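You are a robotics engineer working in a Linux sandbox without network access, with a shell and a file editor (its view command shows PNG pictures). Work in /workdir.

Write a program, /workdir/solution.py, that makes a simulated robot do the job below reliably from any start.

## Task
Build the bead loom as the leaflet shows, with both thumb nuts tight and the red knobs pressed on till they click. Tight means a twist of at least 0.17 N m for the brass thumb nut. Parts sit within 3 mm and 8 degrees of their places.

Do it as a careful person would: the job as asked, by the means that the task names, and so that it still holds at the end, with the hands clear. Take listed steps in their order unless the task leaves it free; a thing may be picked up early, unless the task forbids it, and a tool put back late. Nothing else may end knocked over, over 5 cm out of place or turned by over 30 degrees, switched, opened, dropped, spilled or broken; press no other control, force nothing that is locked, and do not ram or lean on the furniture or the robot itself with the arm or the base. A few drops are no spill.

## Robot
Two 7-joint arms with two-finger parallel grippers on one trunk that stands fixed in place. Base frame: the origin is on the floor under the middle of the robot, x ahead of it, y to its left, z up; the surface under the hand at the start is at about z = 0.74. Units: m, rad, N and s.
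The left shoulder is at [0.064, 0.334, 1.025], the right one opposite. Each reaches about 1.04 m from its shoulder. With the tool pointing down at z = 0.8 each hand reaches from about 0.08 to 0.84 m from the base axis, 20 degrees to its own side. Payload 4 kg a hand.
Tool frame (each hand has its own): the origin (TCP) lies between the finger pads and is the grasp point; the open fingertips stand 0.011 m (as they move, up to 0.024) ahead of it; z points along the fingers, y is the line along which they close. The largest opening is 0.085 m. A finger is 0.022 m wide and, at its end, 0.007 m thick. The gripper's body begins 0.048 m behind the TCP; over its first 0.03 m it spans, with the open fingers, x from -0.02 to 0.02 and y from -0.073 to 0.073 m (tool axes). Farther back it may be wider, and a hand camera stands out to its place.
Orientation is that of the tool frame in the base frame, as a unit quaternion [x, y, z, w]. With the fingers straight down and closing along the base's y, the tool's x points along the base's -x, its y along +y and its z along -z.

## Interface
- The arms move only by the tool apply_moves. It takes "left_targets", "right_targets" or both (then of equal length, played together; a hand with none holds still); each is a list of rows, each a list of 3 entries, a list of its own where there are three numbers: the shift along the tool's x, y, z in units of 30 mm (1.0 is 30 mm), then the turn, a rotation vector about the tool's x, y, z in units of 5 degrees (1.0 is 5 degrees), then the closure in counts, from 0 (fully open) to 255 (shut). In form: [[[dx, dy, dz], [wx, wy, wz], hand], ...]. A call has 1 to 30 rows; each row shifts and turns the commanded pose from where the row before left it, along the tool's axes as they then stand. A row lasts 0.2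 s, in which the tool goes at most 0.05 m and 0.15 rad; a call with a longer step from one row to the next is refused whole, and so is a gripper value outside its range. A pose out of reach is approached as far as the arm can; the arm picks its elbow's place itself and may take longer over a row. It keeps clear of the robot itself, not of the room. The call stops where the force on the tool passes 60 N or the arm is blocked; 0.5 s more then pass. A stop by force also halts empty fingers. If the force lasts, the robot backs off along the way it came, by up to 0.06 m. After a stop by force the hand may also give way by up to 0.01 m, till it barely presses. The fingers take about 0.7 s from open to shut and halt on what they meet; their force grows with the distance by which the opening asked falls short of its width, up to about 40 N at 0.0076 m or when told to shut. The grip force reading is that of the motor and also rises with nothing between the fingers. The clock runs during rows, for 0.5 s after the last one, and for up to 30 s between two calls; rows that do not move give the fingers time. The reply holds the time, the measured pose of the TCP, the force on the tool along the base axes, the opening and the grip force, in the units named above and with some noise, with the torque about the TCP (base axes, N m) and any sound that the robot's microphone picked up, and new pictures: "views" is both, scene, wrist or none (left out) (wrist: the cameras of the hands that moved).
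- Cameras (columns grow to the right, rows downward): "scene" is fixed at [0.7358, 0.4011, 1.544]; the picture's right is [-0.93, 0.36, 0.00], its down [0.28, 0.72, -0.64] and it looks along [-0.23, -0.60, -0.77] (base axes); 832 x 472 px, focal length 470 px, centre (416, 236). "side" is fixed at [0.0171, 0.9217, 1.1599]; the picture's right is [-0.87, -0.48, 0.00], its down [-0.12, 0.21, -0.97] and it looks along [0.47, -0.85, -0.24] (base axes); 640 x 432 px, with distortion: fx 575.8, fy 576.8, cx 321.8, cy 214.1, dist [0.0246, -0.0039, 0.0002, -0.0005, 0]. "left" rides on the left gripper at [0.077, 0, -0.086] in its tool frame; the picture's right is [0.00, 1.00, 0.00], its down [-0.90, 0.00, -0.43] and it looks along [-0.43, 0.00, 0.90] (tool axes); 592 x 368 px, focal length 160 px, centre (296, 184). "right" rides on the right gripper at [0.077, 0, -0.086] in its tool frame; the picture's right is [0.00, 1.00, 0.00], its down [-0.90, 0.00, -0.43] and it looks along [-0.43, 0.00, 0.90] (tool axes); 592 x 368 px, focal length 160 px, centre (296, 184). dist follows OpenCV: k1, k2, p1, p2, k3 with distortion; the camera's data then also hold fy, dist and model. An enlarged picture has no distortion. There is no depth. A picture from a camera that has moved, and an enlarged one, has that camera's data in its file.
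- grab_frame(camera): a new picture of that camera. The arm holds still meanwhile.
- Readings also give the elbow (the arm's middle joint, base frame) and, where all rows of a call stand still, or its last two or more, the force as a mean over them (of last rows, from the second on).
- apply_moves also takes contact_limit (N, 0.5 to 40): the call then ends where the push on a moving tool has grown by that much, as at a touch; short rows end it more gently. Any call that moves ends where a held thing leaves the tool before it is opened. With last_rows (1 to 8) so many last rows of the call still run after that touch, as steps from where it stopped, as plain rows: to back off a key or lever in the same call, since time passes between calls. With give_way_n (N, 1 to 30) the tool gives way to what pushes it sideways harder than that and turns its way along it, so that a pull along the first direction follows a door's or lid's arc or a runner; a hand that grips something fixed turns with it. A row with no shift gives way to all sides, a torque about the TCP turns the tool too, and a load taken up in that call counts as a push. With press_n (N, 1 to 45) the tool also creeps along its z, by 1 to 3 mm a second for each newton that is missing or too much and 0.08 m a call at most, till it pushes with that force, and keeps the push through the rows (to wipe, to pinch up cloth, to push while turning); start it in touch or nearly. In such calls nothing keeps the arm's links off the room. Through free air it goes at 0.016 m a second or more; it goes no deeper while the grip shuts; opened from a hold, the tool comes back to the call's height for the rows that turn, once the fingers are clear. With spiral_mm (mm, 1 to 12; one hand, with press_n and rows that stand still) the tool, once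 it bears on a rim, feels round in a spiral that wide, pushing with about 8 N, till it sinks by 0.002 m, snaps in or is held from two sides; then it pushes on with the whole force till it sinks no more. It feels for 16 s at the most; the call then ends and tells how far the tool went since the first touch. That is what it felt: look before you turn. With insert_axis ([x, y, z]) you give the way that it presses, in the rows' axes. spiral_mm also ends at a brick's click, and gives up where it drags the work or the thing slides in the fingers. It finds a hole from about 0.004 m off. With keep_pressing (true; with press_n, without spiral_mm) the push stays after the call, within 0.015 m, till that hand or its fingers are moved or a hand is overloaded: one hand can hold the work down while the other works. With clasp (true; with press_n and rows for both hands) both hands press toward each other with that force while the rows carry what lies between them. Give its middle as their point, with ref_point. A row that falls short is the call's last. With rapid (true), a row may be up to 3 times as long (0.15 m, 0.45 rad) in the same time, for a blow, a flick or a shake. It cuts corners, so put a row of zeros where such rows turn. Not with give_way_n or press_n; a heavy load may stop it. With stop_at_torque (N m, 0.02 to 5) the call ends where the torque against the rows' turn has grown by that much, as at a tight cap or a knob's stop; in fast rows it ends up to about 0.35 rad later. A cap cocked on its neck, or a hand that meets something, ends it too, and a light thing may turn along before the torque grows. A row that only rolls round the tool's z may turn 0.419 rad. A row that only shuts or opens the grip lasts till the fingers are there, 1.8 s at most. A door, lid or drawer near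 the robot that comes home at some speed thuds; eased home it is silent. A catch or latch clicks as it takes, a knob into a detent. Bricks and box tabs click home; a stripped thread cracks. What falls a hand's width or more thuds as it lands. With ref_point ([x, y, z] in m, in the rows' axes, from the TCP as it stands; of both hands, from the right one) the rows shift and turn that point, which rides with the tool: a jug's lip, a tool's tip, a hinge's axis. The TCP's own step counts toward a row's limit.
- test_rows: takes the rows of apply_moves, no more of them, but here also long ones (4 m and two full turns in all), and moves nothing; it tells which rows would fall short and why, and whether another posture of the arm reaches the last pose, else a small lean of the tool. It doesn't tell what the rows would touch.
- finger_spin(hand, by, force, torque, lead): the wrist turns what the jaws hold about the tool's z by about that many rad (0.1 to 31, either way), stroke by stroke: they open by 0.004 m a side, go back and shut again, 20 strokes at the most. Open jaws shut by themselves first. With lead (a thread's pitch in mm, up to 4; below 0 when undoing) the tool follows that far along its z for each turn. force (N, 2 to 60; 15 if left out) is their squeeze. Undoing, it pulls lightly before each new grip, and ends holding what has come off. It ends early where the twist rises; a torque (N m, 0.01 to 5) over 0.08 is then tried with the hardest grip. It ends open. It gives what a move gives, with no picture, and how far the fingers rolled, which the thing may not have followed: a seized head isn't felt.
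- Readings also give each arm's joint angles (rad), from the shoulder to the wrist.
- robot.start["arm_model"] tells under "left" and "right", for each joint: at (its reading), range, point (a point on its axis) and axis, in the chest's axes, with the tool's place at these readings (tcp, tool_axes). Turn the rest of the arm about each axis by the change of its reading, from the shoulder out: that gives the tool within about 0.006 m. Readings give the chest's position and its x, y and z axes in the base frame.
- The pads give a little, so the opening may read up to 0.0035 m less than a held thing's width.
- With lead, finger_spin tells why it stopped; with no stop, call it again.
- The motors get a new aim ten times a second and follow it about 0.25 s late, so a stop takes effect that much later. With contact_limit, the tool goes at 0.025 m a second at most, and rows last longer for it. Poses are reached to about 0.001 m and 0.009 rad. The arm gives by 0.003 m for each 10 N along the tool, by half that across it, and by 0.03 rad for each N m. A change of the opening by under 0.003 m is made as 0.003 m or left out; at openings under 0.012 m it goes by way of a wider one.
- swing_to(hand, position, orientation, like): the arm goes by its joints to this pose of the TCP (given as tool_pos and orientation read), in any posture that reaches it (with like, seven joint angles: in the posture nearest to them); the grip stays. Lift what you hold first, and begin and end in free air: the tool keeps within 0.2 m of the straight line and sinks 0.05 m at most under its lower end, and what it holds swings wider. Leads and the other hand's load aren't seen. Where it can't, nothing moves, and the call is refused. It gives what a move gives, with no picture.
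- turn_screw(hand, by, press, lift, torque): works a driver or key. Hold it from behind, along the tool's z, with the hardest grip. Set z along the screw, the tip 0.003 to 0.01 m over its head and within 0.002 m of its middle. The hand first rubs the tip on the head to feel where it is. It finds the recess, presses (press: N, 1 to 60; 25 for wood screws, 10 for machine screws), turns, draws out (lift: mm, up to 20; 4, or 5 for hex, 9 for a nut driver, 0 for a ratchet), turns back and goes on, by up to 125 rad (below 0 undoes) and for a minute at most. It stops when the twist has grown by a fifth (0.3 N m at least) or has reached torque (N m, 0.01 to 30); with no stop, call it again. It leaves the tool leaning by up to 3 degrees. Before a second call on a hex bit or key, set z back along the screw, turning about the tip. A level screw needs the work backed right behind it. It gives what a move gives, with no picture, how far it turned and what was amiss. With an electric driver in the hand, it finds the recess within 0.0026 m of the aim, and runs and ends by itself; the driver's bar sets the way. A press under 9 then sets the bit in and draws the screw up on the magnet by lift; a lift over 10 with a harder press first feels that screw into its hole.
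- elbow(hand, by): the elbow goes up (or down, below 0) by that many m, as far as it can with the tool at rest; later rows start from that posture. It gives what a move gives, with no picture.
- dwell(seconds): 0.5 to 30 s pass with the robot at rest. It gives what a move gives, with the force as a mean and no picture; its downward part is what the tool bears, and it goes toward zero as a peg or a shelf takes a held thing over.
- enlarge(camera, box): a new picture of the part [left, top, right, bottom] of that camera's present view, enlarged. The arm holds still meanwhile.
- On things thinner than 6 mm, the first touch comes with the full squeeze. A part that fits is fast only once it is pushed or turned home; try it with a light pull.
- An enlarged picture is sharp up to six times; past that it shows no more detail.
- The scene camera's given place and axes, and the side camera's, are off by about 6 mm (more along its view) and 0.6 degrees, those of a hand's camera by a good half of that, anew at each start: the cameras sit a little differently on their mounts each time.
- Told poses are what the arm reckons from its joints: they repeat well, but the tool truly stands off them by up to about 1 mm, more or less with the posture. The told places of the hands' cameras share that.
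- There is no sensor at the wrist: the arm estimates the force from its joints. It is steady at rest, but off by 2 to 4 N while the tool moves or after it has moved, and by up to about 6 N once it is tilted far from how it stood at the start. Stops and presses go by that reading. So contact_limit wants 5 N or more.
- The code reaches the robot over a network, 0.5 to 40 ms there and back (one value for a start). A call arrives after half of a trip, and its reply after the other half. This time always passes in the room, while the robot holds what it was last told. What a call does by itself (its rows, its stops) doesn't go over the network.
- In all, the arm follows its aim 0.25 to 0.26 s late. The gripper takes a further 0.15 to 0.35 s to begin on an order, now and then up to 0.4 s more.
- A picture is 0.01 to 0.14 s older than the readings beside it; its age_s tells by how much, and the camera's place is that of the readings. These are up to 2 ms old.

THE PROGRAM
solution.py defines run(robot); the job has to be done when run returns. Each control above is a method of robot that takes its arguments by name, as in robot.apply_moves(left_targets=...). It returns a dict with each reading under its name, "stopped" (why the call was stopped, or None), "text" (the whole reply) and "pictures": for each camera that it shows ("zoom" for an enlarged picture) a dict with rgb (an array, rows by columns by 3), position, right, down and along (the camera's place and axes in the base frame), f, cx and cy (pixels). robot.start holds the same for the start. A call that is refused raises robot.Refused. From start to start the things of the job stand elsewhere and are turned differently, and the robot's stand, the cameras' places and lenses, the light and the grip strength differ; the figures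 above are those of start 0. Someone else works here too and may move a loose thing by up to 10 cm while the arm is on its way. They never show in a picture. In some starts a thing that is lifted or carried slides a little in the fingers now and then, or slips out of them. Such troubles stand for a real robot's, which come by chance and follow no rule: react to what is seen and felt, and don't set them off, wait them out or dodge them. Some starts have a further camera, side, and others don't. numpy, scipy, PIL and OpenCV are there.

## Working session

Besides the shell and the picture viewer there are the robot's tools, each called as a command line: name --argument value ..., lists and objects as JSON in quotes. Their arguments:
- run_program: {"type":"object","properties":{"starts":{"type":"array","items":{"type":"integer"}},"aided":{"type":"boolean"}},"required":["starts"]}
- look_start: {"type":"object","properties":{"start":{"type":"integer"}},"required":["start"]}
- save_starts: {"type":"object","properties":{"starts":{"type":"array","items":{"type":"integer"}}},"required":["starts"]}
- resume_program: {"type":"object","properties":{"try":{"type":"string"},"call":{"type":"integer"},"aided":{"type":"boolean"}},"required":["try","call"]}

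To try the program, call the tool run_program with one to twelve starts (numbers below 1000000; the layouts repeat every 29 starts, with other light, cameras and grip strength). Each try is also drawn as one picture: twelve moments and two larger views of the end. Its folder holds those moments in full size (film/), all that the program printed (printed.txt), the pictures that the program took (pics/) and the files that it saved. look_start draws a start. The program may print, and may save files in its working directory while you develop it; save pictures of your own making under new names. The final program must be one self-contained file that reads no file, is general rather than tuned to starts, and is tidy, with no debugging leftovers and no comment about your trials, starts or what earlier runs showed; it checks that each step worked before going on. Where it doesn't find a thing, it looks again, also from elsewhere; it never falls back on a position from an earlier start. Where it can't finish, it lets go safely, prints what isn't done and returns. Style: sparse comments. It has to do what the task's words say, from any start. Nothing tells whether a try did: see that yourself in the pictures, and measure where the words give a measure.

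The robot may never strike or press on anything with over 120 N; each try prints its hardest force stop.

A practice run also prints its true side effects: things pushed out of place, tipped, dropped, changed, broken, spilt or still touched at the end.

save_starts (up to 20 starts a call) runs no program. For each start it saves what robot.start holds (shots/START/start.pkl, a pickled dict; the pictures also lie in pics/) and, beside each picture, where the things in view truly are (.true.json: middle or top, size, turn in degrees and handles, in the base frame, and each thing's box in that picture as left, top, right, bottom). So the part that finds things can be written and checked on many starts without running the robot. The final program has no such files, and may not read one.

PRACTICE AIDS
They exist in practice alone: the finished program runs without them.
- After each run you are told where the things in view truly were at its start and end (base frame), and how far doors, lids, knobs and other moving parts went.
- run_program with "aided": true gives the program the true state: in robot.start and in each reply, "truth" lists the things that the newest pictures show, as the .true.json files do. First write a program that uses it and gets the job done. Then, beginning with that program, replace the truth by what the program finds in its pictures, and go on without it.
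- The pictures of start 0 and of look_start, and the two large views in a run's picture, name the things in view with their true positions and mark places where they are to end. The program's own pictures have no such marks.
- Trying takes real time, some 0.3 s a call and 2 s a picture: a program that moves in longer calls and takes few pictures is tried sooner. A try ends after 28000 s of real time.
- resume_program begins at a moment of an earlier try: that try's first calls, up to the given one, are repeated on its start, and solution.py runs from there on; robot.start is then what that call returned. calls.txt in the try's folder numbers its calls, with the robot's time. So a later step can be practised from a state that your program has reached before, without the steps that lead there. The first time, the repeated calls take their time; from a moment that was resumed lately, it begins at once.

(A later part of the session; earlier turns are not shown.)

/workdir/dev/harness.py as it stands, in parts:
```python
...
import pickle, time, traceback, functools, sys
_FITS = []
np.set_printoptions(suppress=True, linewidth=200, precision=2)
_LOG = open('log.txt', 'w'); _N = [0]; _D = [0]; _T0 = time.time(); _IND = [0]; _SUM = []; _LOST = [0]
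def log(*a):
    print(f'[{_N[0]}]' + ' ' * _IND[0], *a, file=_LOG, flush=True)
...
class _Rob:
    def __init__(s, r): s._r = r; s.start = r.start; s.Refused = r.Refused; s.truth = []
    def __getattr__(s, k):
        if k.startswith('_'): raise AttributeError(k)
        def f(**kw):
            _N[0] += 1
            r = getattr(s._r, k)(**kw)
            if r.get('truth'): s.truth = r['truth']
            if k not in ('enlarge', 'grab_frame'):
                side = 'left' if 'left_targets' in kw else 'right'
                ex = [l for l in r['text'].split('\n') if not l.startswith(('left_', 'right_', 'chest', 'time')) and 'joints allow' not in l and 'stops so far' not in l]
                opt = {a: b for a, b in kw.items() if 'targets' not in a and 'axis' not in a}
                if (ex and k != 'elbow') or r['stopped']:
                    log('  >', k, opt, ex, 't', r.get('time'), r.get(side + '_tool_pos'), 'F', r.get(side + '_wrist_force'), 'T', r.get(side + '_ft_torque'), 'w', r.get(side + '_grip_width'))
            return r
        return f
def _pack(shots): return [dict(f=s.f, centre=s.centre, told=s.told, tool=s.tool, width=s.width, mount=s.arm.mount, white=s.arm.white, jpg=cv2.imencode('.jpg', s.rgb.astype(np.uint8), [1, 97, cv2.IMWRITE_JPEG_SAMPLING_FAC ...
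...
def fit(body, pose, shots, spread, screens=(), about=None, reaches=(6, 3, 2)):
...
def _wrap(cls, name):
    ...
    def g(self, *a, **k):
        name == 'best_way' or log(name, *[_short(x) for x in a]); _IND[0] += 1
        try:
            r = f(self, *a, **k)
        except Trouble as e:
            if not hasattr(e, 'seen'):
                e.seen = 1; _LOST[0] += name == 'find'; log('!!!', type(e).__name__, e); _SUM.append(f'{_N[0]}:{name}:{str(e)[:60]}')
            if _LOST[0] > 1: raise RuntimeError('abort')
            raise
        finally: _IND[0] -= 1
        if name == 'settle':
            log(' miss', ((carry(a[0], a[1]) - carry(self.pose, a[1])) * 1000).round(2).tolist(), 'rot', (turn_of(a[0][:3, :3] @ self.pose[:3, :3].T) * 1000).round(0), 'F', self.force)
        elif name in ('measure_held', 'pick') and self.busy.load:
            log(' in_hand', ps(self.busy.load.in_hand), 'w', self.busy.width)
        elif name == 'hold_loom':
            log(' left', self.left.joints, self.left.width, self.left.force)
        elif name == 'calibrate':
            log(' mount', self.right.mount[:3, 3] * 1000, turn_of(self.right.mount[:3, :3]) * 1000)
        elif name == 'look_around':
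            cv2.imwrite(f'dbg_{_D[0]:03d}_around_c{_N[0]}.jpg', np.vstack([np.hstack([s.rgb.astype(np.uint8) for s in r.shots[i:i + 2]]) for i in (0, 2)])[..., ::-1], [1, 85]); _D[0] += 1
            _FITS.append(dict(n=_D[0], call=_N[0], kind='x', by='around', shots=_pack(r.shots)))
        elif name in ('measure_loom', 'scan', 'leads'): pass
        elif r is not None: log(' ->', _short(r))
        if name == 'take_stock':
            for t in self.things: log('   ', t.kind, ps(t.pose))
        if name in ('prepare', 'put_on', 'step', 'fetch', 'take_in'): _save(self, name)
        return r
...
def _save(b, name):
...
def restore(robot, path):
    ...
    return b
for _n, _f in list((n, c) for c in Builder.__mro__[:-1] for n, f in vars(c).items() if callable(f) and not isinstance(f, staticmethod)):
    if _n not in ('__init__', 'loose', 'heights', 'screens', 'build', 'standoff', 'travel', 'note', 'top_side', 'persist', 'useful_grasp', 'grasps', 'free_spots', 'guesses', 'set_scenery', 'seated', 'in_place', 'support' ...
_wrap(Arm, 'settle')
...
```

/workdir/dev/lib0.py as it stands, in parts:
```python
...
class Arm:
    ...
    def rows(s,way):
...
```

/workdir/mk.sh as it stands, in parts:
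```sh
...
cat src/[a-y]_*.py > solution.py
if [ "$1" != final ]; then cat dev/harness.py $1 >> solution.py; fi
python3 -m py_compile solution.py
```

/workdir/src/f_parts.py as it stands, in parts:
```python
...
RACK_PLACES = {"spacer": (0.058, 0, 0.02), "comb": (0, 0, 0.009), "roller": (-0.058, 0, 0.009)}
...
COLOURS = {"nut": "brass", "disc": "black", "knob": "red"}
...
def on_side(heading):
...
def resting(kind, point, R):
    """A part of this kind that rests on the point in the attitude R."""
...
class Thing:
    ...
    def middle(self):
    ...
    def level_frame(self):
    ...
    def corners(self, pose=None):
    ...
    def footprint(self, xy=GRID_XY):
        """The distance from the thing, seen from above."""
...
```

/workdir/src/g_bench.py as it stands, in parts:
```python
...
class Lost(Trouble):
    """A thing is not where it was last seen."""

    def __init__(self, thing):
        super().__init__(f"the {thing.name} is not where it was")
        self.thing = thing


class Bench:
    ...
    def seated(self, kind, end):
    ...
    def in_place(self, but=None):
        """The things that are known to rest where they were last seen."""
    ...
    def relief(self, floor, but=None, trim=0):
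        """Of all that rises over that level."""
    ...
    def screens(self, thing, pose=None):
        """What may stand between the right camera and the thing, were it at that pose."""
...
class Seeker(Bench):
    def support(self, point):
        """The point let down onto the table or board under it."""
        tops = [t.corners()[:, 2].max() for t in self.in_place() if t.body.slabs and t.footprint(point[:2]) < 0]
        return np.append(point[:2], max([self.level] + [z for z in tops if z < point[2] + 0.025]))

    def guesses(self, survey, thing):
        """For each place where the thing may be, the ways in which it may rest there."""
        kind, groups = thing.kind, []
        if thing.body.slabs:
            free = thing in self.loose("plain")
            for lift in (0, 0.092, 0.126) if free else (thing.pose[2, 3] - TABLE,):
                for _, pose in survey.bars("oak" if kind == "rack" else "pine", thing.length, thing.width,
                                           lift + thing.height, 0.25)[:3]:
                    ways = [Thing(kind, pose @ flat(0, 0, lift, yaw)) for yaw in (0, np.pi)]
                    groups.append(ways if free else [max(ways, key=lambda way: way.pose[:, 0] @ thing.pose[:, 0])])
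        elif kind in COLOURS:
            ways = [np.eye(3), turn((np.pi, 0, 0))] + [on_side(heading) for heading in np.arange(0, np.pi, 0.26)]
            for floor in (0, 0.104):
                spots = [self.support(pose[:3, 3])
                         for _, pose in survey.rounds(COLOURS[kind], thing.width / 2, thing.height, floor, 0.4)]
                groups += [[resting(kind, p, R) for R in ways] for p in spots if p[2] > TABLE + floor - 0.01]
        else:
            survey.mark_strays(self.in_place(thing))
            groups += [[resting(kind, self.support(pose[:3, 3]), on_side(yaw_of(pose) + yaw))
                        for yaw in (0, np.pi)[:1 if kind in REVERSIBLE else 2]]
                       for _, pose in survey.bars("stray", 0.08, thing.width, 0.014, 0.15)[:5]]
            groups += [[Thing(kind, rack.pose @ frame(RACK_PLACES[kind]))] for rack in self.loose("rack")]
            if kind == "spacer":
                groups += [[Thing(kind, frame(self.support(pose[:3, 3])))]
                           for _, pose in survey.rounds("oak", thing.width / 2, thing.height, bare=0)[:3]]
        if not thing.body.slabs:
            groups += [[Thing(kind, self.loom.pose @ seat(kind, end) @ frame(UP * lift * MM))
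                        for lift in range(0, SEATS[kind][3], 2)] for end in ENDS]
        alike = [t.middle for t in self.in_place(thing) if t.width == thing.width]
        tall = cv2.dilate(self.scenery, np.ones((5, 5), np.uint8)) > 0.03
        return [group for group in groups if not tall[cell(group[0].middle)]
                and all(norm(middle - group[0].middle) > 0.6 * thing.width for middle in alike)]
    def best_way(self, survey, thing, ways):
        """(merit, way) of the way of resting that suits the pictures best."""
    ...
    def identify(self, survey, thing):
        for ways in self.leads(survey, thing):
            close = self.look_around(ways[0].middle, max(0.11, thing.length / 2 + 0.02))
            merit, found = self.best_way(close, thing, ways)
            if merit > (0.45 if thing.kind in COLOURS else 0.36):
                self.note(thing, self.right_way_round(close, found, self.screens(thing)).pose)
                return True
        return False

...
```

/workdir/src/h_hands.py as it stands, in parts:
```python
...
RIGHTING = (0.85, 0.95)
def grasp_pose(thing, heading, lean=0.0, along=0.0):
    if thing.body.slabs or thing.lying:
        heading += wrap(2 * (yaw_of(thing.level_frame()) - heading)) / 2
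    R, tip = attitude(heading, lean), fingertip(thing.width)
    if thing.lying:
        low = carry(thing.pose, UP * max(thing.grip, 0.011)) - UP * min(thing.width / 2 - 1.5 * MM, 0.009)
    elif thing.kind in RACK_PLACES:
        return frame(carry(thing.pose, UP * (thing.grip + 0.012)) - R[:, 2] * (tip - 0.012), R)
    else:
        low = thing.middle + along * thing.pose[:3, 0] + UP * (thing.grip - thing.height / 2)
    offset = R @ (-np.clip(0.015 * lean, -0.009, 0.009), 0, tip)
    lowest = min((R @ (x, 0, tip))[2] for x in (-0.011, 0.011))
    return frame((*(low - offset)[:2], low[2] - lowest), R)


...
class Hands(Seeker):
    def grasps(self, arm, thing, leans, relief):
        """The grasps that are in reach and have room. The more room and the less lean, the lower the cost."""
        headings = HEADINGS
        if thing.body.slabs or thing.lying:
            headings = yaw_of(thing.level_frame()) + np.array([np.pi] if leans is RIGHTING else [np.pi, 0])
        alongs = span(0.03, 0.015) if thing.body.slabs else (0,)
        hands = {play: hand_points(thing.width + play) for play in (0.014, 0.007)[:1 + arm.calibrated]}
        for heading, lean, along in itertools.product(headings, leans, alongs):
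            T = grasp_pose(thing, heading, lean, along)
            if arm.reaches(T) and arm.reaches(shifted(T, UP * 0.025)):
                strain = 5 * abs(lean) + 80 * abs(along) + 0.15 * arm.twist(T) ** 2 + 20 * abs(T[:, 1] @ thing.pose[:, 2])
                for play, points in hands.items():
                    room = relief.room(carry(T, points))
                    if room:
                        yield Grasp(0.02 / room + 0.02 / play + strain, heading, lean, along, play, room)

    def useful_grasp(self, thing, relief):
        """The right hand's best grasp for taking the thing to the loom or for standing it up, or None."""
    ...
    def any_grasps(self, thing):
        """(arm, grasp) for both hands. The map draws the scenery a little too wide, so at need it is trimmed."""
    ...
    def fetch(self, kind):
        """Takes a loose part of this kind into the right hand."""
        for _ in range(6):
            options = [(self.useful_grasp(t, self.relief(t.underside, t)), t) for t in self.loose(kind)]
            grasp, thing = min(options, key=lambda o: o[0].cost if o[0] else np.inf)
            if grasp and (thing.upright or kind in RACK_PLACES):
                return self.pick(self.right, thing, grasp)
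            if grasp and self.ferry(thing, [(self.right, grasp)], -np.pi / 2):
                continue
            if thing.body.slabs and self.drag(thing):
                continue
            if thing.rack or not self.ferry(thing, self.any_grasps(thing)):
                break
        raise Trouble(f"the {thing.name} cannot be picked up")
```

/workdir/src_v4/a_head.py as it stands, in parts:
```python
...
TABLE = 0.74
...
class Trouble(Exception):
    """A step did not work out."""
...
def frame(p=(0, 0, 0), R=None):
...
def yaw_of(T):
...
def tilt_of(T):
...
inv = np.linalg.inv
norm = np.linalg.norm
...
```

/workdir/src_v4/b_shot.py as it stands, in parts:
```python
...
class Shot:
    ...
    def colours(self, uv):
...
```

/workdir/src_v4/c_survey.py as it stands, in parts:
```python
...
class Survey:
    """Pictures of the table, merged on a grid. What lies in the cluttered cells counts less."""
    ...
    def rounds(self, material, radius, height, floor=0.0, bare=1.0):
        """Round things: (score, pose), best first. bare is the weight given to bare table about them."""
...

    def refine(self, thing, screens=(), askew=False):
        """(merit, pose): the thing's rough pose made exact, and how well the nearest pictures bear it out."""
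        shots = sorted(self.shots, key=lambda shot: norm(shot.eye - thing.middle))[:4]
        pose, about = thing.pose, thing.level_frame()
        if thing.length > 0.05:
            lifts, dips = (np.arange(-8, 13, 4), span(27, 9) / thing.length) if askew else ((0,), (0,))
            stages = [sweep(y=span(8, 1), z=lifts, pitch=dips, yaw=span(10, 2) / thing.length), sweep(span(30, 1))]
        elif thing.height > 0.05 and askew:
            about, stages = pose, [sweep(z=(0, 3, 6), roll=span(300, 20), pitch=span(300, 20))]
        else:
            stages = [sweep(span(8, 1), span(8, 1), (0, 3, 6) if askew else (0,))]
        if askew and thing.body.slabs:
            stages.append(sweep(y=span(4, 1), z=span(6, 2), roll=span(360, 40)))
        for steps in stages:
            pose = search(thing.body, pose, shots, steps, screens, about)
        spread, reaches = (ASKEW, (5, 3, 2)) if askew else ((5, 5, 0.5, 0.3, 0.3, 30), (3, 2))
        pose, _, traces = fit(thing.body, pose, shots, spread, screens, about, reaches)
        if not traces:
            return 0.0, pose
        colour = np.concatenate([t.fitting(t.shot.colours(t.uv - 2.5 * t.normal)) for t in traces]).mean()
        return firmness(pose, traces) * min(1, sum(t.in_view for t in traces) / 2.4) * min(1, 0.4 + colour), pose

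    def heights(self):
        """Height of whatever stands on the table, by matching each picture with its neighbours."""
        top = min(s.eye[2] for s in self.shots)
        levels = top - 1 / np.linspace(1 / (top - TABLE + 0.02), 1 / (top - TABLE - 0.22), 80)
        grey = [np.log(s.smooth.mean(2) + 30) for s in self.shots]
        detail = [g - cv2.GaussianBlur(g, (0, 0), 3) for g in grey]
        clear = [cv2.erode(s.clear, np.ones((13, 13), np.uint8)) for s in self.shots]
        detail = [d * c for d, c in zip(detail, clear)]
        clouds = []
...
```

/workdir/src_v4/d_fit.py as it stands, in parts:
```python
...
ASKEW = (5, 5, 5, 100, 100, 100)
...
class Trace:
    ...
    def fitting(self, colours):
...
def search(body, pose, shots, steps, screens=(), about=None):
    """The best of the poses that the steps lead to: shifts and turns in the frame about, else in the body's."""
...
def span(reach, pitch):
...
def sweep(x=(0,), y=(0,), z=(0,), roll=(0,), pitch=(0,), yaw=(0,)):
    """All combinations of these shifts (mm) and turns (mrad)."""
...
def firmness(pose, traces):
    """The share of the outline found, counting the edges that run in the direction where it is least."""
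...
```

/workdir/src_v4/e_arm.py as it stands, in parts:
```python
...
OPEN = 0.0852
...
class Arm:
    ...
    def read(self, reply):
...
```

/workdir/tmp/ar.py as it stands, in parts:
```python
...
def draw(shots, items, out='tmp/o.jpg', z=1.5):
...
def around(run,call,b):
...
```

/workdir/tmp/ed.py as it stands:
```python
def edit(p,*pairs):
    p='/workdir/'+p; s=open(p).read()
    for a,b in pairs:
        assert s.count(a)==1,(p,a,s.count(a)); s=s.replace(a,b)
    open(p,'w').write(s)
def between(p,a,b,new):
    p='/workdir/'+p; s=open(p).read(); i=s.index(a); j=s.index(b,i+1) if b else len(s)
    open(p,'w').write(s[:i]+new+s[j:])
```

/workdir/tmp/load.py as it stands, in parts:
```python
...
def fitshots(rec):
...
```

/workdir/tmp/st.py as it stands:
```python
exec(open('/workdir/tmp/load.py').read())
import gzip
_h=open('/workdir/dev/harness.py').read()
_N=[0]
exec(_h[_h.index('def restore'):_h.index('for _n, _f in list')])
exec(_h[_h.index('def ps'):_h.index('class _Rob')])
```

View /workdir/tmp/o.jpg

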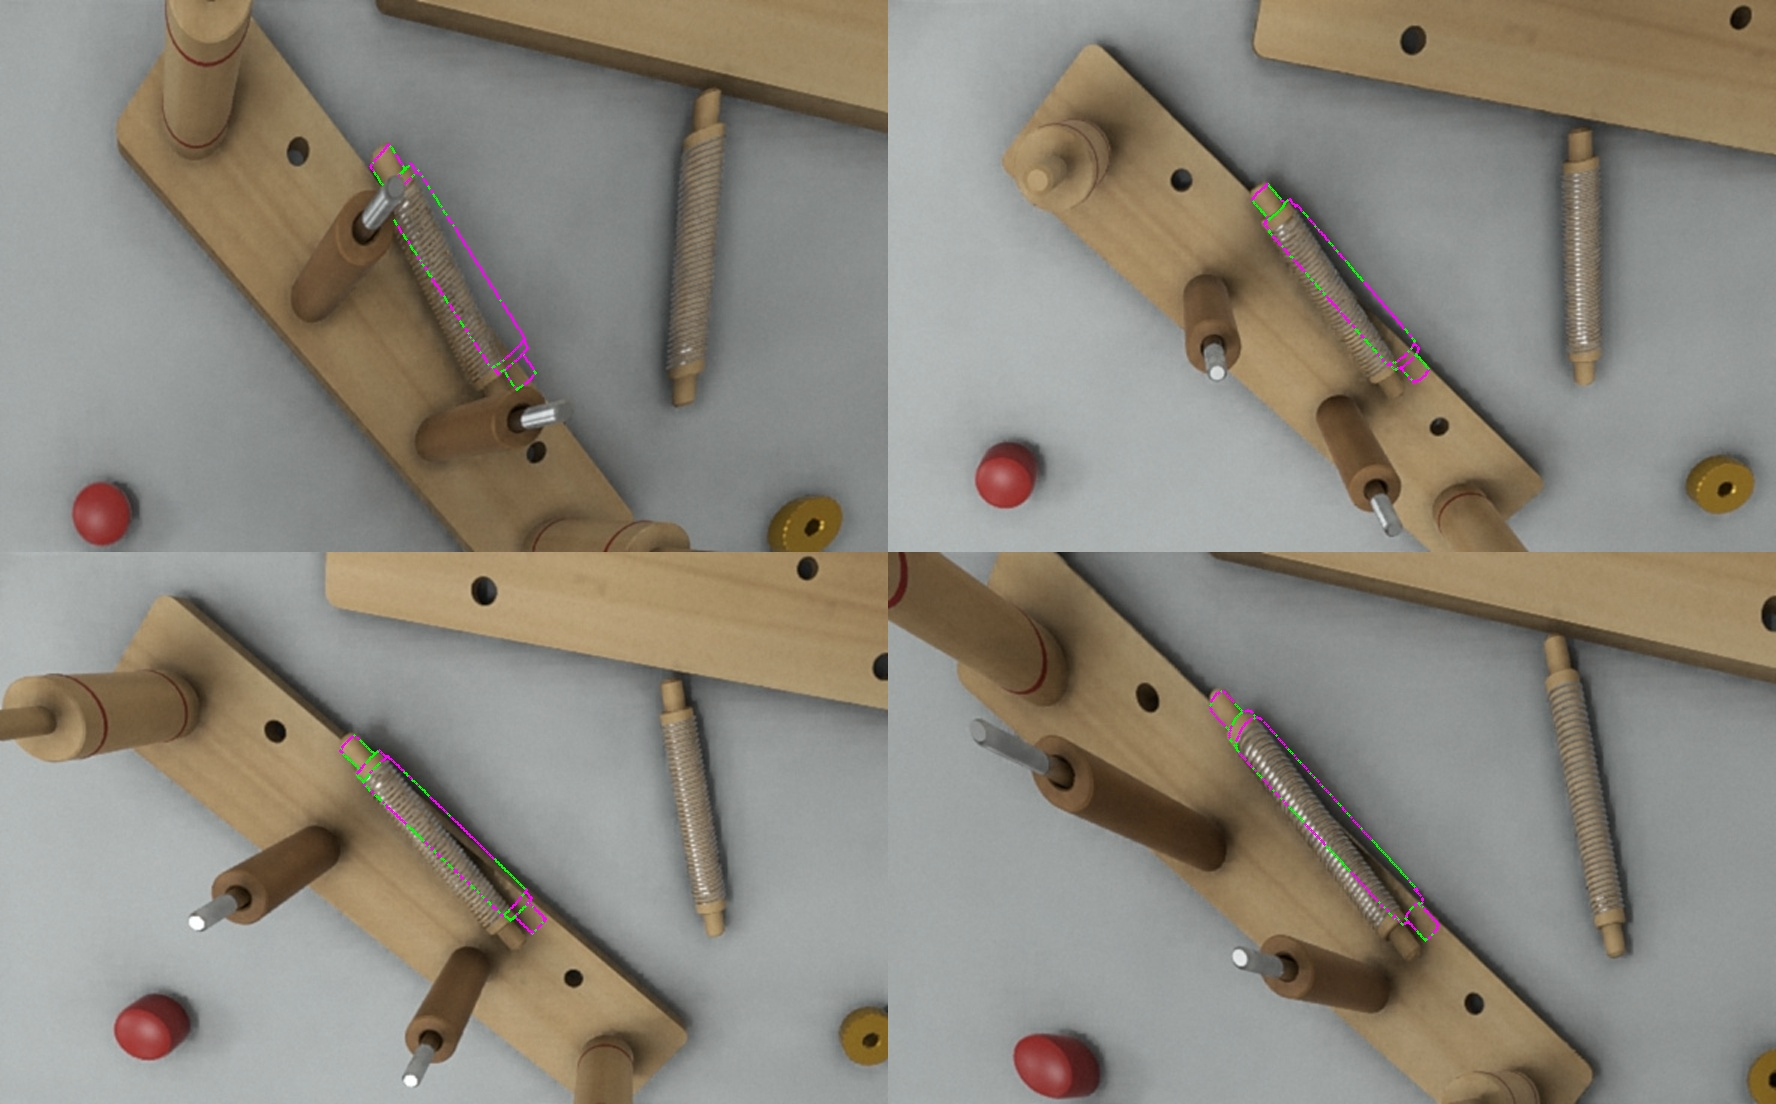

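```bash
cd /workdir && grep -l drops.pkl tmp/*.py dev/*.py; ls runs/025*/ | head -30; for f in $(grep -l drops.pkl tmp/*.py | tail -2); do echo "## $f"; cat $f; done; sed -n '/^def main/,$p' runs/025_start1/solution.py | tail -60
```

```text
tmp/ident.py
tmp/ident2.py
runs/025_start1/:
calls.txt
dbg_000_x_c35.jpg
dbg_001_x_c35.jpg
dbg_002_x_c37.jpg
dbg_003_x_c37.jpg
dbg_004_bolted_c40.jpg
dbg_005_bolted_c43.jpg
dbg_006_bolted_c46.jpg
dbg_007_bolted_c49.jpg
dbg_008_bolted_c52.jpg
dbg_009_nut_c52.jpg
dbg_010_nut_c52.jpg
dbg_011_nut_c52.jpg
dbg_012_nut_c52.jpg
dbg_013_nut_c52.jpg
dbg_014_nut_c52.jpg
dbg_015_nut_c52.jpg
dbg_016_nut_c52.jpg
dbg_017_disc_c52.jpg
dbg_018_disc_c52.jpg
dbg_019_disc_c52.jpg
dbg_020_disc_c52.jpg
dbg_021_disc_c52.jpg
dbg_022_disc_c52.jpg
dbg_023_disc_c52.jpg
dbg_024_disc_c52.jpg
dbg_025_knob_c52.jpg
dbg_026_knob_c52.jpg
dbg_027_knob_c52.jpg
## tmp/ident.py
exec(open('tmp/st.py').read())
for r in map(int,sys.argv[1:]):
    for D in pickle.load(open(f'runs/025_start{r}/drops.pkl','rb'))[:-1]:
        b=restore(None,f'runs/025_start{r}/state_{D["call"]:04d}_drop.pkl')
        th=Thing(D['kind'],D['at']); th.lost=True; b.things.append(th)
        S=fitshots(D); sv=Survey(S,b.right.white); t0=time.time(); sc=b.screens(th)
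        L=sorted([b.best_way(sv,th,w) for w in b.guesses(sv,th)],key=lambda f:-f[0])
        f=b.right_way_round(sv,L[0][1],sc)
        tr=min([t for t in D['truth'] if th.kind in t['name'] and ('knob' in t['name'])==(th.kind=='knob')],key=lambda t:norm(t['centre'][:2]-th.middle[:2]))
        print(r,th.kind,'true',tr['centre'],tr['tilt'],'err',((f.middle-tr['centre'])*1000).round(0),'tilt',round(np.degrees(tilt_of(f.pose))),*['%.2f'%l[0] for l in L[:4]],len(L),round(time.time()-t0),'s',flush=True)
## tmp/ident2.py
exec(open('tmp/st.py').read())
Builder=type('B',(Seeker,),{})
for r in map(int,sys.argv[1:]):
    for D in pickle.load(open(f'runs/025_start{r}/drops.pkl','rb'))[:-1]:
        b=restore(None,f'runs/025_start{r}/state_{D["call"]:04d}_drop.pkl')
        th=Thing(D['kind'],D['at']); th.lost=True; b.things.append(th)
        S=fitshots(D); sv=Survey(S,b.right.white); t0=time.time(); sc=b.screens(th)
        tr=min([t for t in D['truth'] if th.kind in t['name'] and ('knob' in t['name'])==(th.kind=='knob')],key=lambda t:norm(t['centre'][:2]-th.middle[:2]))
        L=sorted([b.best_way(sv,w,sc) for w in b.guesses(sv,th)],key=lambda f:-f[0])
        o=[]
        for sh,f in L[:4]:
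            p,s,T=fit(f.body,f.pose,S,(.01,)*6,sc,reaches=(2,))
            if not T: continue
            col=np.concatenate([t.fitting(t.shot.colours(t.uv-2.5*t.normal)) for t in T]).mean()
            o.append('%s sh%.2f f%.2f v%.2f c%.2f d%3.0f'%('*' if norm(f.middle-tr['centre'])<.008 else ' ',sh,firmness(p,T),sum(t.in_view for t in T)/4,col,norm((f.middle-th.middle)[:2])*1000))
        print(r,D['call'],'%-6s'%th.kind,'z%.3f t%3.0f'%(tr['centre'][2],tr['tilt']),'|'.join(o),flush=True)
def main(robot): _run(robot)
def run(robot):
    try: main(_Rob(robot))
    except Exception: log(traceback.format_exc()); print(traceback.format_exc().strip().split('\n')[-1][-100:])
    pickle.dump(_FITS, open('fits.pkl', 'wb'))
    print('real', round(time.time() - _T0), 's;', _SUM)
def pack(s): return dict(f=s.f, centre=s.centre, told=s.told, tool=s.tool, width=s.width, mount=s.arm.mount, white=s.arm.white, jpg=cv2.imencode('.png', s.rgb.astype(np.uint8))[1])
def main(robot):
    b = Builder(robot); arm = b.right
    b.prepare(); log('X q', arm.joints)
    P = []
    for w in (OPEN, 0.05, 0.02, 0.0, OPEN):
        arm.jaws(w); arm.follow([], 3)
        for e in ENDS:
            pts = [(0.011, e * (arm.width / 2 + y), fingertip(arm.width) - z) for y in (0, .008) for z in (0, .038)]
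            P.append(pack(arm.look(carry(arm.pose, pts), 0.004)))
    pickle.dump(dict(shots=P), open('pads.pkl', 'wb'))
    rng = np.random.default_rng()
    D = []
    for kind in ('knob', 'spacer', 'comb', 'roller', 'disc', 'nut', 'knob'):
        try:
            b.fetch(kind); th = arm.load
            h = rng.choice([0.0, 0.07, 0.13]); toward = unit((b.loom.pose[:3, 3] - arm.at) * (1, 1, 0))
            if h: b.travel(arm, shifted(arm.aim, UP * h + toward * (h > .1) * 0.06))
            at = arm.pose @ th.in_hand; arm.load = th.in_hand = None; th.pose = at
            arm.closure = 0; arm.go(shifted(arm.aim, UP * .02 + toward * (h > 0) * .02), 0.01)
            arm.lift(0.1); b.things.remove(th)
            sv = b.look_around(th.middle); robot.grab_frame(camera='scene')
            tr = [t for t in robot.truth if kind in t['name'] and ('knob' in t['name']) == (kind == 'knob') and 'silver' not in t['name']]
            log('X', kind, ps(at), [(t['centre'], t['tilt'], t['yaw']) for t in tr])
            D.append(dict(kind=kind, at=at, truth=robot.truth, shots=[pack(s) for s in sv.shots], call=_N[0])); _save(b, 'drop')
        except Trouble as e:
            log('X trouble', e); arm.load = None; arm.jaws(OPEN); arm.lift(.1)
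    sv = b.scan(); robot.grab_frame(camera='scene')
    D.append(dict(kind='scan', truth=robot.truth, shots=[pack(s) for s in sv.shots], call=_N[0])); _save(b, 'end')
    pickle.dump(D, open('drops.pkl', 'wb'))
```

```bash
cd /workdir && cat > tmp/e1.py <<'EOF'
exec(open('tmp/ed.py').read())
between('src/c_survey.py','    def refine(self','    def heights(self',
'''    def refine(self, thing, screens=(), askew=False):
        """(merit, pose): the thing's rough pose made exact, and how well the nearest pictures bear it out."""
        def trial(first):
            pose = thing.pose
            for steps in [first] + stages[1:]:
                pose = search(thing.body, pose, shots, steps, screens, about)
            pose, _, traces = fit(thing.body, pose, shots, spread, screens, about, reaches)
            if not traces:
                return 0.0, pose
            colour = np.concatenate([t.fitting(t.shot.colours(t.uv - 2.5 * t.normal)) for t in traces]).mean()
            return firmness(pose, traces) * min(1, sum(t.in_view for t in traces) / 2.4) * min(1, 0.4 + colour), pose

        shots, about = sorted(self.shots, key=lambda shot: norm(shot.eye - thing.middle))[:4], thing.level_frame()
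        if thing.length > 0.05:
            lifts, dips = (np.arange(-8, 13, 4), span(27, 9) / thing.length) if askew else ((0,), (0,))
            stages = [sweep(y=span(10, 1), z=lifts, pitch=dips, yaw=span(14, 2) / thing.length), sweep(span(30, 1))]
        elif thing.height > 0.05 and askew:
            about, stages = thing.pose, [sweep(z=(0, 3, 6), roll=span(300, 20), pitch=span(300, 20))]
        else:
            stages = [sweep(span(8, 1), span(8, 1), (0, 3, 6) if askew else (0,))]
        if askew and thing.body.slabs:
            stages.append(sweep(y=span(4, 1), z=span(6, 2), roll=span(360, 40)))
        spread, reaches = (ASKEW, (5, 3, 2)) if askew else ((5, 5, 0.5, 0.3, 0.3, 30), (3, 2))
        strips = np.array_split(stages[0], 4 if thing.lying and thing.length > 0.05 else 1)
        return max(map(trial, strips), key=lambda t: t[0])

''')
edit('src/c_survey.py',('pose = search(thing.body, pose, shots, steps, screens, about)\n            pose, _,','pose = search(thing.body, pose, shots, steps, screens, pose @ inv(thing.pose) @ about)\n            pose, _,'))
EOF
python3 tmp/e1.py
cat > tmp/ident3.py <<'EOF'
exec(open('tmp/ar.py').read())
if len(sys.argv)>1: exec(sys.argv[1])
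def show(tag,b,sv,th,centre):
    t0=time.time()
    L=sorted([b.best_way(sv,th,w) for w in b.guesses(sv,th)],key=lambda f:-f[0])
    print(tag,th.kind,centre,' | '.join('%.2f d%.0f t%.0f'%(m,norm(f.middle-centre)*1000,np.degrees(tilt_of(f.pose))) for m,f in L[:4]),round(time.time()-t0),'s',flush=True)
for call in (245,253):
    b=restore(None,'runs/036_start16/state_0233_step.pkl'); sv=around('036_start16',call,b)
    th=b.seated('comb',-1); th.lost=True; th.seat=None
    show(16,b,sv,th,np.array([.488,-.138,.759]))
for r in (1,2,5,7,8):
    for D in pickle.load(open(f'runs/025_start{r}/drops.pkl','rb'))[:-1]:
        if D['kind']!='comb': continue
        b=restore(None,f'runs/025_start{r}/state_{D["call"]:04d}_drop.pkl')
        th=Thing(D['kind'],D['at']); th.lost=True; b.things.append(th)
        tr=min([t for t in D['truth'] if th.kind in t['name'] and ('knob' in t['name'])==(th.kind=='knob')],key=lambda t:norm(t['centre'][:2]-th.middle[:2]))
        show(r,b,Survey(fitshots(D),b.clutter,b.right.white),th,np.array(tr['centre']))
EOF
python3 tmp/ident3.py > tmp/o1.txt & python3 tmp/ident3.py 'BODIES["comb"]=Body([(0, 0, 4, 1.7, 11, "wood"), (0, 0, 6.5, 11.5, 89.5, "wood"),(0, 0, 4, 90, 99.3, "wood")])' > tmp/o2.txt; wait; cat tmp/o1.txt; echo; cat tmp/o2.txt
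```

```text
16 comb [ 0.488 -0.138  0.759] 0.51 d106 t90 | 0.44 d1 t90 | 0.43 d105 t90 | 0.42 d105 t90 27 s
16 comb [ 0.488 -0.138  0.759] 0.58 d0 t90 | 0.53 d106 t90 | 0.48 d102 t90 | 0.40 d102 t90 24 s

16 comb [ 0.488 -0.138  0.759] 0.64 d1 t90 | 0.54 d102 t90 | 0.53 d103 t90 | 0.53 d102 t90 20 s
16 comb [ 0.488 -0.138  0.759] 0.66 d103 t90 | 0.63 d103 t90 | 0.41 d4 t90 | 0.37 d107 t90 14 sTraceback (most recent call last):
  File "/workdir/tmp/ident3.py", line 12, in <module>
    for D in pickle.load(open(f'runs/025_start{r}/drops.pkl','rb'))[:-1]:
                         ~~~~^^^^^^^^^^^^^^^^^^^^^^^^^^^^^^^^^^^^^
FileNotFoundError: [Errno 2] No such file or directory: 'runs/025_start1/drops.pkl'
Traceback (most recent call last):
  File "/workdir/tmp/ident3.py", line 12, in <module>
    for D in pickle.load(open(f'runs/025_start{r}/drops.pkl','rb'))[:-1]:
                         ~~~~^^^^^^^^^^^^^^^^^^^^^^^^^^^^^^^^^^^^^
FileNotFoundError: [Errno 2] No such file or directory: 'runs/025_start1/drops.pkl'
```

```bash
cd /workdir && ls runs/*/drops.pkl; sed -i 's/for r in (1,2,5,7,8):/for r in [int(f.split("start")[1].split("\/")[0]) for f in glob.glob("runs\/025*\/drops.pkl")]:/' tmp/ident3.py
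python3 tmp/ident3.py > tmp/o1.txt & python3 tmp/ident3.py 'BODIES["comb"]=Body([(0, 0, 4, 1.7, 11, "wood"), (0, 0, 6.5, 11.5, 89.5, "wood"),(0, 0, 4, 90, 99.3, "wood")])' > tmp/o2.txt; wait; tail -n +3 tmp/o1.txt; echo; tail -n +3 tmp/o2.txt
cat > tmp/t3.py <<'EOF'
exec(open('/workdir/tmp/ar.py').read())
b=restore(None,'runs/036_start16/state_0233_step.pkl'); sv=around('036_start16',253,b)
th=b.seated('comb',-1); th.lost=True; th.seat=None
t=resting('comb',np.array([.488,-.138,.7518]),on_side(np.radians(70)))
t2=resting('comb',np.array([.539,-.226,.74]),on_side(np.radians(39)))
I=[]
for x in (t,t2):
    m,p=sv.refine(x,b.screens(th)); print(m,Thing('comb',p).middle,p[:3,2]); I.append((t.body,p,b.screens(th)))
draw(sv.shots,I,z=3); im=cv2.imread('tmp/o.jpg'); cv2.imwrite('tmp/o.jpg',im[1104+100:2100,1776+500:3400])
EOF
python3 tmp/t3.py
```

```text
runs/025_start2/drops.pkl
runs/025_start5/drops.pkl
runs/025_start7/drops.pkl
runs/025_start8/drops.pkl
8 comb [ 0.677 -0.491  0.8  ] 0.68 d1 t0 | 0.30 d100 t90 | 0.11 d199 t90 | 0.00 d303 t0 9 s
2 comb [0.532 0.068 0.762] 0.47 d3 t90 | 0.34 d269 t90 | 0.29 d66 t90 | 0.27 d66 t90 27 s
5 comb [0.512 0.053 0.747] 0.77 d2 t90 | 0.76 d2 t90 | 0.25 d231 t90 | 0.14 d97 t90 18 s
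7 comb [ 0.533 -0.303  0.759] 0.56 d5 t90 | 0.36 d264 t90 | 0.35 d272 t90 | 0.28 d182 t90 24 s

8 comb [ 0.677 -0.491  0.8  ] 0.59 d1 t0 | 0.41 d94 t90 | 0.08 d212 t90 | 0.00 d303 t0 9 s
2 comb [0.532 0.068 0.762] 0.64 d0 t90 | 0.49 d54 t90 | 0.49 d56 t90 | 0.36 d34 t0 20 s
5 comb [0.512 0.053 0.747] 0.82 d2 t90 | 0.81 d2 t90 | 0.51 d228 t90 | 0.09 d128 t0 17 s
7 comb [ 0.533 -0.303  0.759] 0.67 d1 t90 | 0.48 d170 t90 | 0.47 d261 t90 | 0.38 d273 t90 19 s
0.5897226753293494 [ 0.488 -0.138  0.759] [ 0.479  0.878 -0.   ]
0.6012512014641622 [ 0.539 -0.226  0.748] [ 0.805  0.593 -0.   ]
```

View /workdir/tmp/o.jpg

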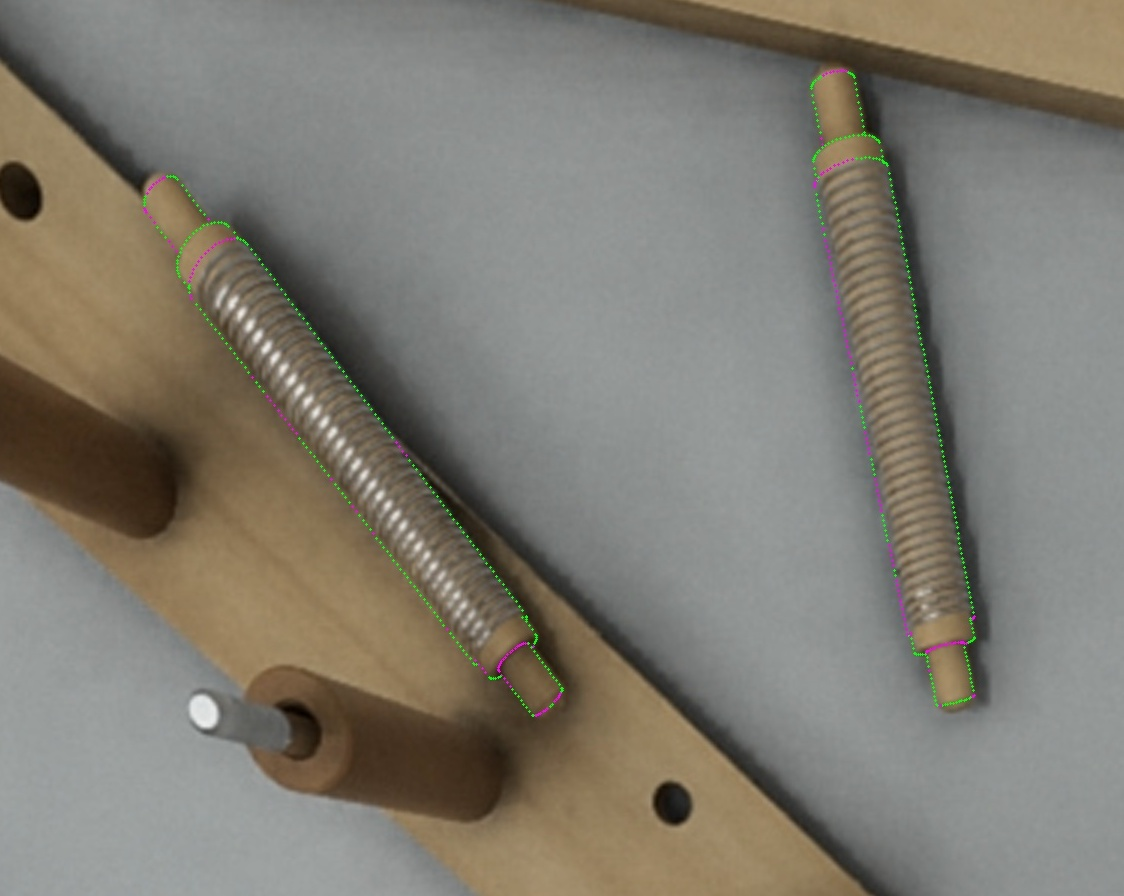

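```bash
cd /workdir && cat > tmp/e1.py <<'EOF'
exec(open('tmp/ed.py').read())
G='src/g_bench.py'; H='src/h_hands.py'
edit(G,('''    """A thing is not where it was last seen."""

    def __init__(self, thing):
        super().__init__(f"the {thing.name} is not where it was")''','''    """A thing has to be looked for again."""

    def __init__(self, thing, why="is not where it was"):
        super().__init__(f"the {thing.name} {why}")'''),
('''                spots = [self.support(pose[:3, 3])
                         for _, pose in survey.rounds(COLOURS[kind], thing.width / 2, thing.height, floor, 0.4)]
                groups += [[resting(kind, p, R) for R in ways] for p in spots if p[2] > TABLE + floor - 0.01]''',
'''                groups += [[resting(kind, p, R) for R in ways]
                           for _, pose in survey.rounds(COLOURS[kind], thing.width / 2, thing.height, floor, 0.4)
                           for p in self.supports(pose[:3, 3]) if p[2] > TABLE + floor - 0.01]'''),
('''[[resting(kind, self.support(pose[:3, 3]), on_side(yaw_of(pose) + yaw))
                        for yaw in''','''[[resting(kind, p, on_side(yaw_of(pose) + yaw)) for p in self.supports(pose[:3, 3])
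                        for yaw in'''),
('[[Thing(kind, frame(self.support(pose[:3, 3])))]','[[Thing(kind, frame(p)) for p in self.supports(pose[:3, 3])]'),
('else 0.36):','else 0.39):'))
between(G,'    def support(self','    def guesses(self','''    def supports(self, point):
        """The point let down onto the table or board under it; onto both near a board's edge."""
        tops = [(t.corners()[:, 2].max(), t.footprint(point[:2])) for t in self.in_place() if t.body.slabs]
        tops = [(z, out) for z, out in tops if out < 0.006 and z < point[2] + 0.025] + [(self.level, -1)]
        lowest = max(z for z, out in tops if out < -0.006)
        return [np.append(point[:2], z) for z, _ in tops if z >= lowest]

''')
edit(H,('UP * max(thing.grip, 0.011))','UP * max(thing.grip + along, 0.011))'),
('''        alongs = span(0.03, 0.015) if thing.body.slabs else (0,)
''','''        alongs = span(0.03, 0.015) if thing.body.slabs else (0,)
        if thing.lying and thing.kind in RACK_PLACES:
            alongs = np.arange(0 if leans is RIGHTING else -0.045, 0.02, 0.005)
'''),
('raise Trouble(f"the {thing.name} cannot be picked up")','raise Lost(thing, "cannot be picked up")'))
edit('dev/harness.py',("'support',","'supports',"),
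("            r = getattr(s._r, k)(**kw)\n","""            r = s.maybe_drop(kw) if k == 'apply_moves' and _DROP else None
            r = r or getattr(s._r, k)(**kw)
"""),
("    def __getattr__(s, k):\n        if k.startswith","""    def maybe_drop(s, kw):
        b = _B[0]; side = 'left' if 'left_targets' in kw else 'right'; arm = getattr(b, side); rows = kw[side + '_targets']
        if not arm.load: s.fuse = None; return
        if vars(s).get('fuse') is None:
            n = _DROPS[arm.load]; s.fuse = _RNG.choice([_RNG.integers(2, 8), _RNG.integers(5, 45), _RNG.integers(5, 45)]) if _RNG.random() < _DROP.get(arm.load.kind, 0) * 0.25 ** n else 1e9
        if len(kw) > 1 or 'slide_home' in _STACK: return
        s.fuse -= len(rows)
        if s.fuse >= 0: return
        k = max(1, len(rows) + s.fuse); s.fuse = 1e9; _DROPS[arm.load] += 1
        wide = int(255 * (1 - (arm.load.width + 0.008) / OPEN)); still = [[0, 0, 0], [0, 0, 0]]
        s._r.apply_moves(**{side + '_targets': (rows[:max(0, k - 3)] + [r[:2] + [wide] for r in rows[max(0, k - 3):k]] + [still + [wide]] * 3)[:30]})
        r = s._r.apply_moves(**{side + '_targets': [still + [255]] * 2}); _N[0] += 1
        r['stopped'] = 'DROPPED; the commanded pose is now the measured one'; r['text'] += '\\n' + r['stopped']
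        return r
    def __getattr__(s, k):
        if k.startswith"""),
("_FITS = []\n","_FITS = []; _DROP = {}; _DROPS = collections.Counter(); _RNG = np.random.default_rng(); _B = [None]; _STACK = []\n"),
("; _IND[0] += 1\n","; _IND[0] += 1; _STACK.append(name)\n        if cls is not Arm: _B[0] = self\n        if name == 'find': _save(self, 'find')\n"),
("finally: _IND[0] -= 1","finally: _IND[0] -= 1; _STACK.pop()"),
("            if r.get('truth'): s.truth = r['truth']\n","            if r.get('truth'): s.truth = r['truth']; s.truths = (vars(s).get('truths', []) + [s.truth])[-4:]\n"),
("kind='x', by='around', shots=_pack(r.shots)))\n","""kind='x', by='around', shots=_pack(r.shots)))
            log(' truth', *sorted({f"{t['name'].split()[1]}{[round(v * 1000) for v in t['centre']]}t{t.get('tilt', 0):.0f}" for ts in vars(self.robot).get('truths', []) for t in ts if norm(a[0][:2] - t['centre'][:2]) < a[1] and ' ' in t['name']}))
"""),
("if _LOST[0] > 1:","if _LOST[0] > 2:"),
("for _n, _f in list((n, c)","for _n, _f in list((n, c)"))
EOF
python3 tmp/e1.py
cat > tmp/t3.py <<'EOF'
exec(open('/workdir/tmp/ar.py').read())
b=restore(None,'runs/036_start16/state_0233_step.pkl')
th=b.seated('comb',-1); th.seat=None; b.things.remove(b.seated('comb',1))
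th.pose=resting('comb',np.array([.488,-.138,.7518]),on_side(np.radians(61.4+180))).pose
t=time.time(); print(b.useful_grasp(th,b.relief(th.underside,th))); G=b.any_grasps(th); print(len(G),time.time()-t,[(a.side,np.round(g,3)) for a,g in sorted(G,key=lambda g:g[1])[:5]])
EOF
python3 tmp/t3.py
cat > dev/t.py <<'EOF'
_DROP.update(spacer=.5, comb=.5, roller=.5, plain=.4, nut=.5, disc=.5, knob=.5)
EOF
./mk.sh dev/t.py
```

```text
None
20 1.0820086002349854 [('right', array([ 9.894,  1.072, -0.   , -0.005,  0.014,  0.002])), ('right', array([ 9.995,  1.072, -0.1  , -0.   ,  0.014,  0.002])), ('left', array([10.152, -2.07 ,  0.1  , -0.   ,  0.014,  0.002])), ('right', array([10.293,  1.072, -0.   , -0.01 ,  0.014,  0.002])), ('left', array([10.379,  1.072, -0.   , -0.005,  0.014,  0.002]))]
```

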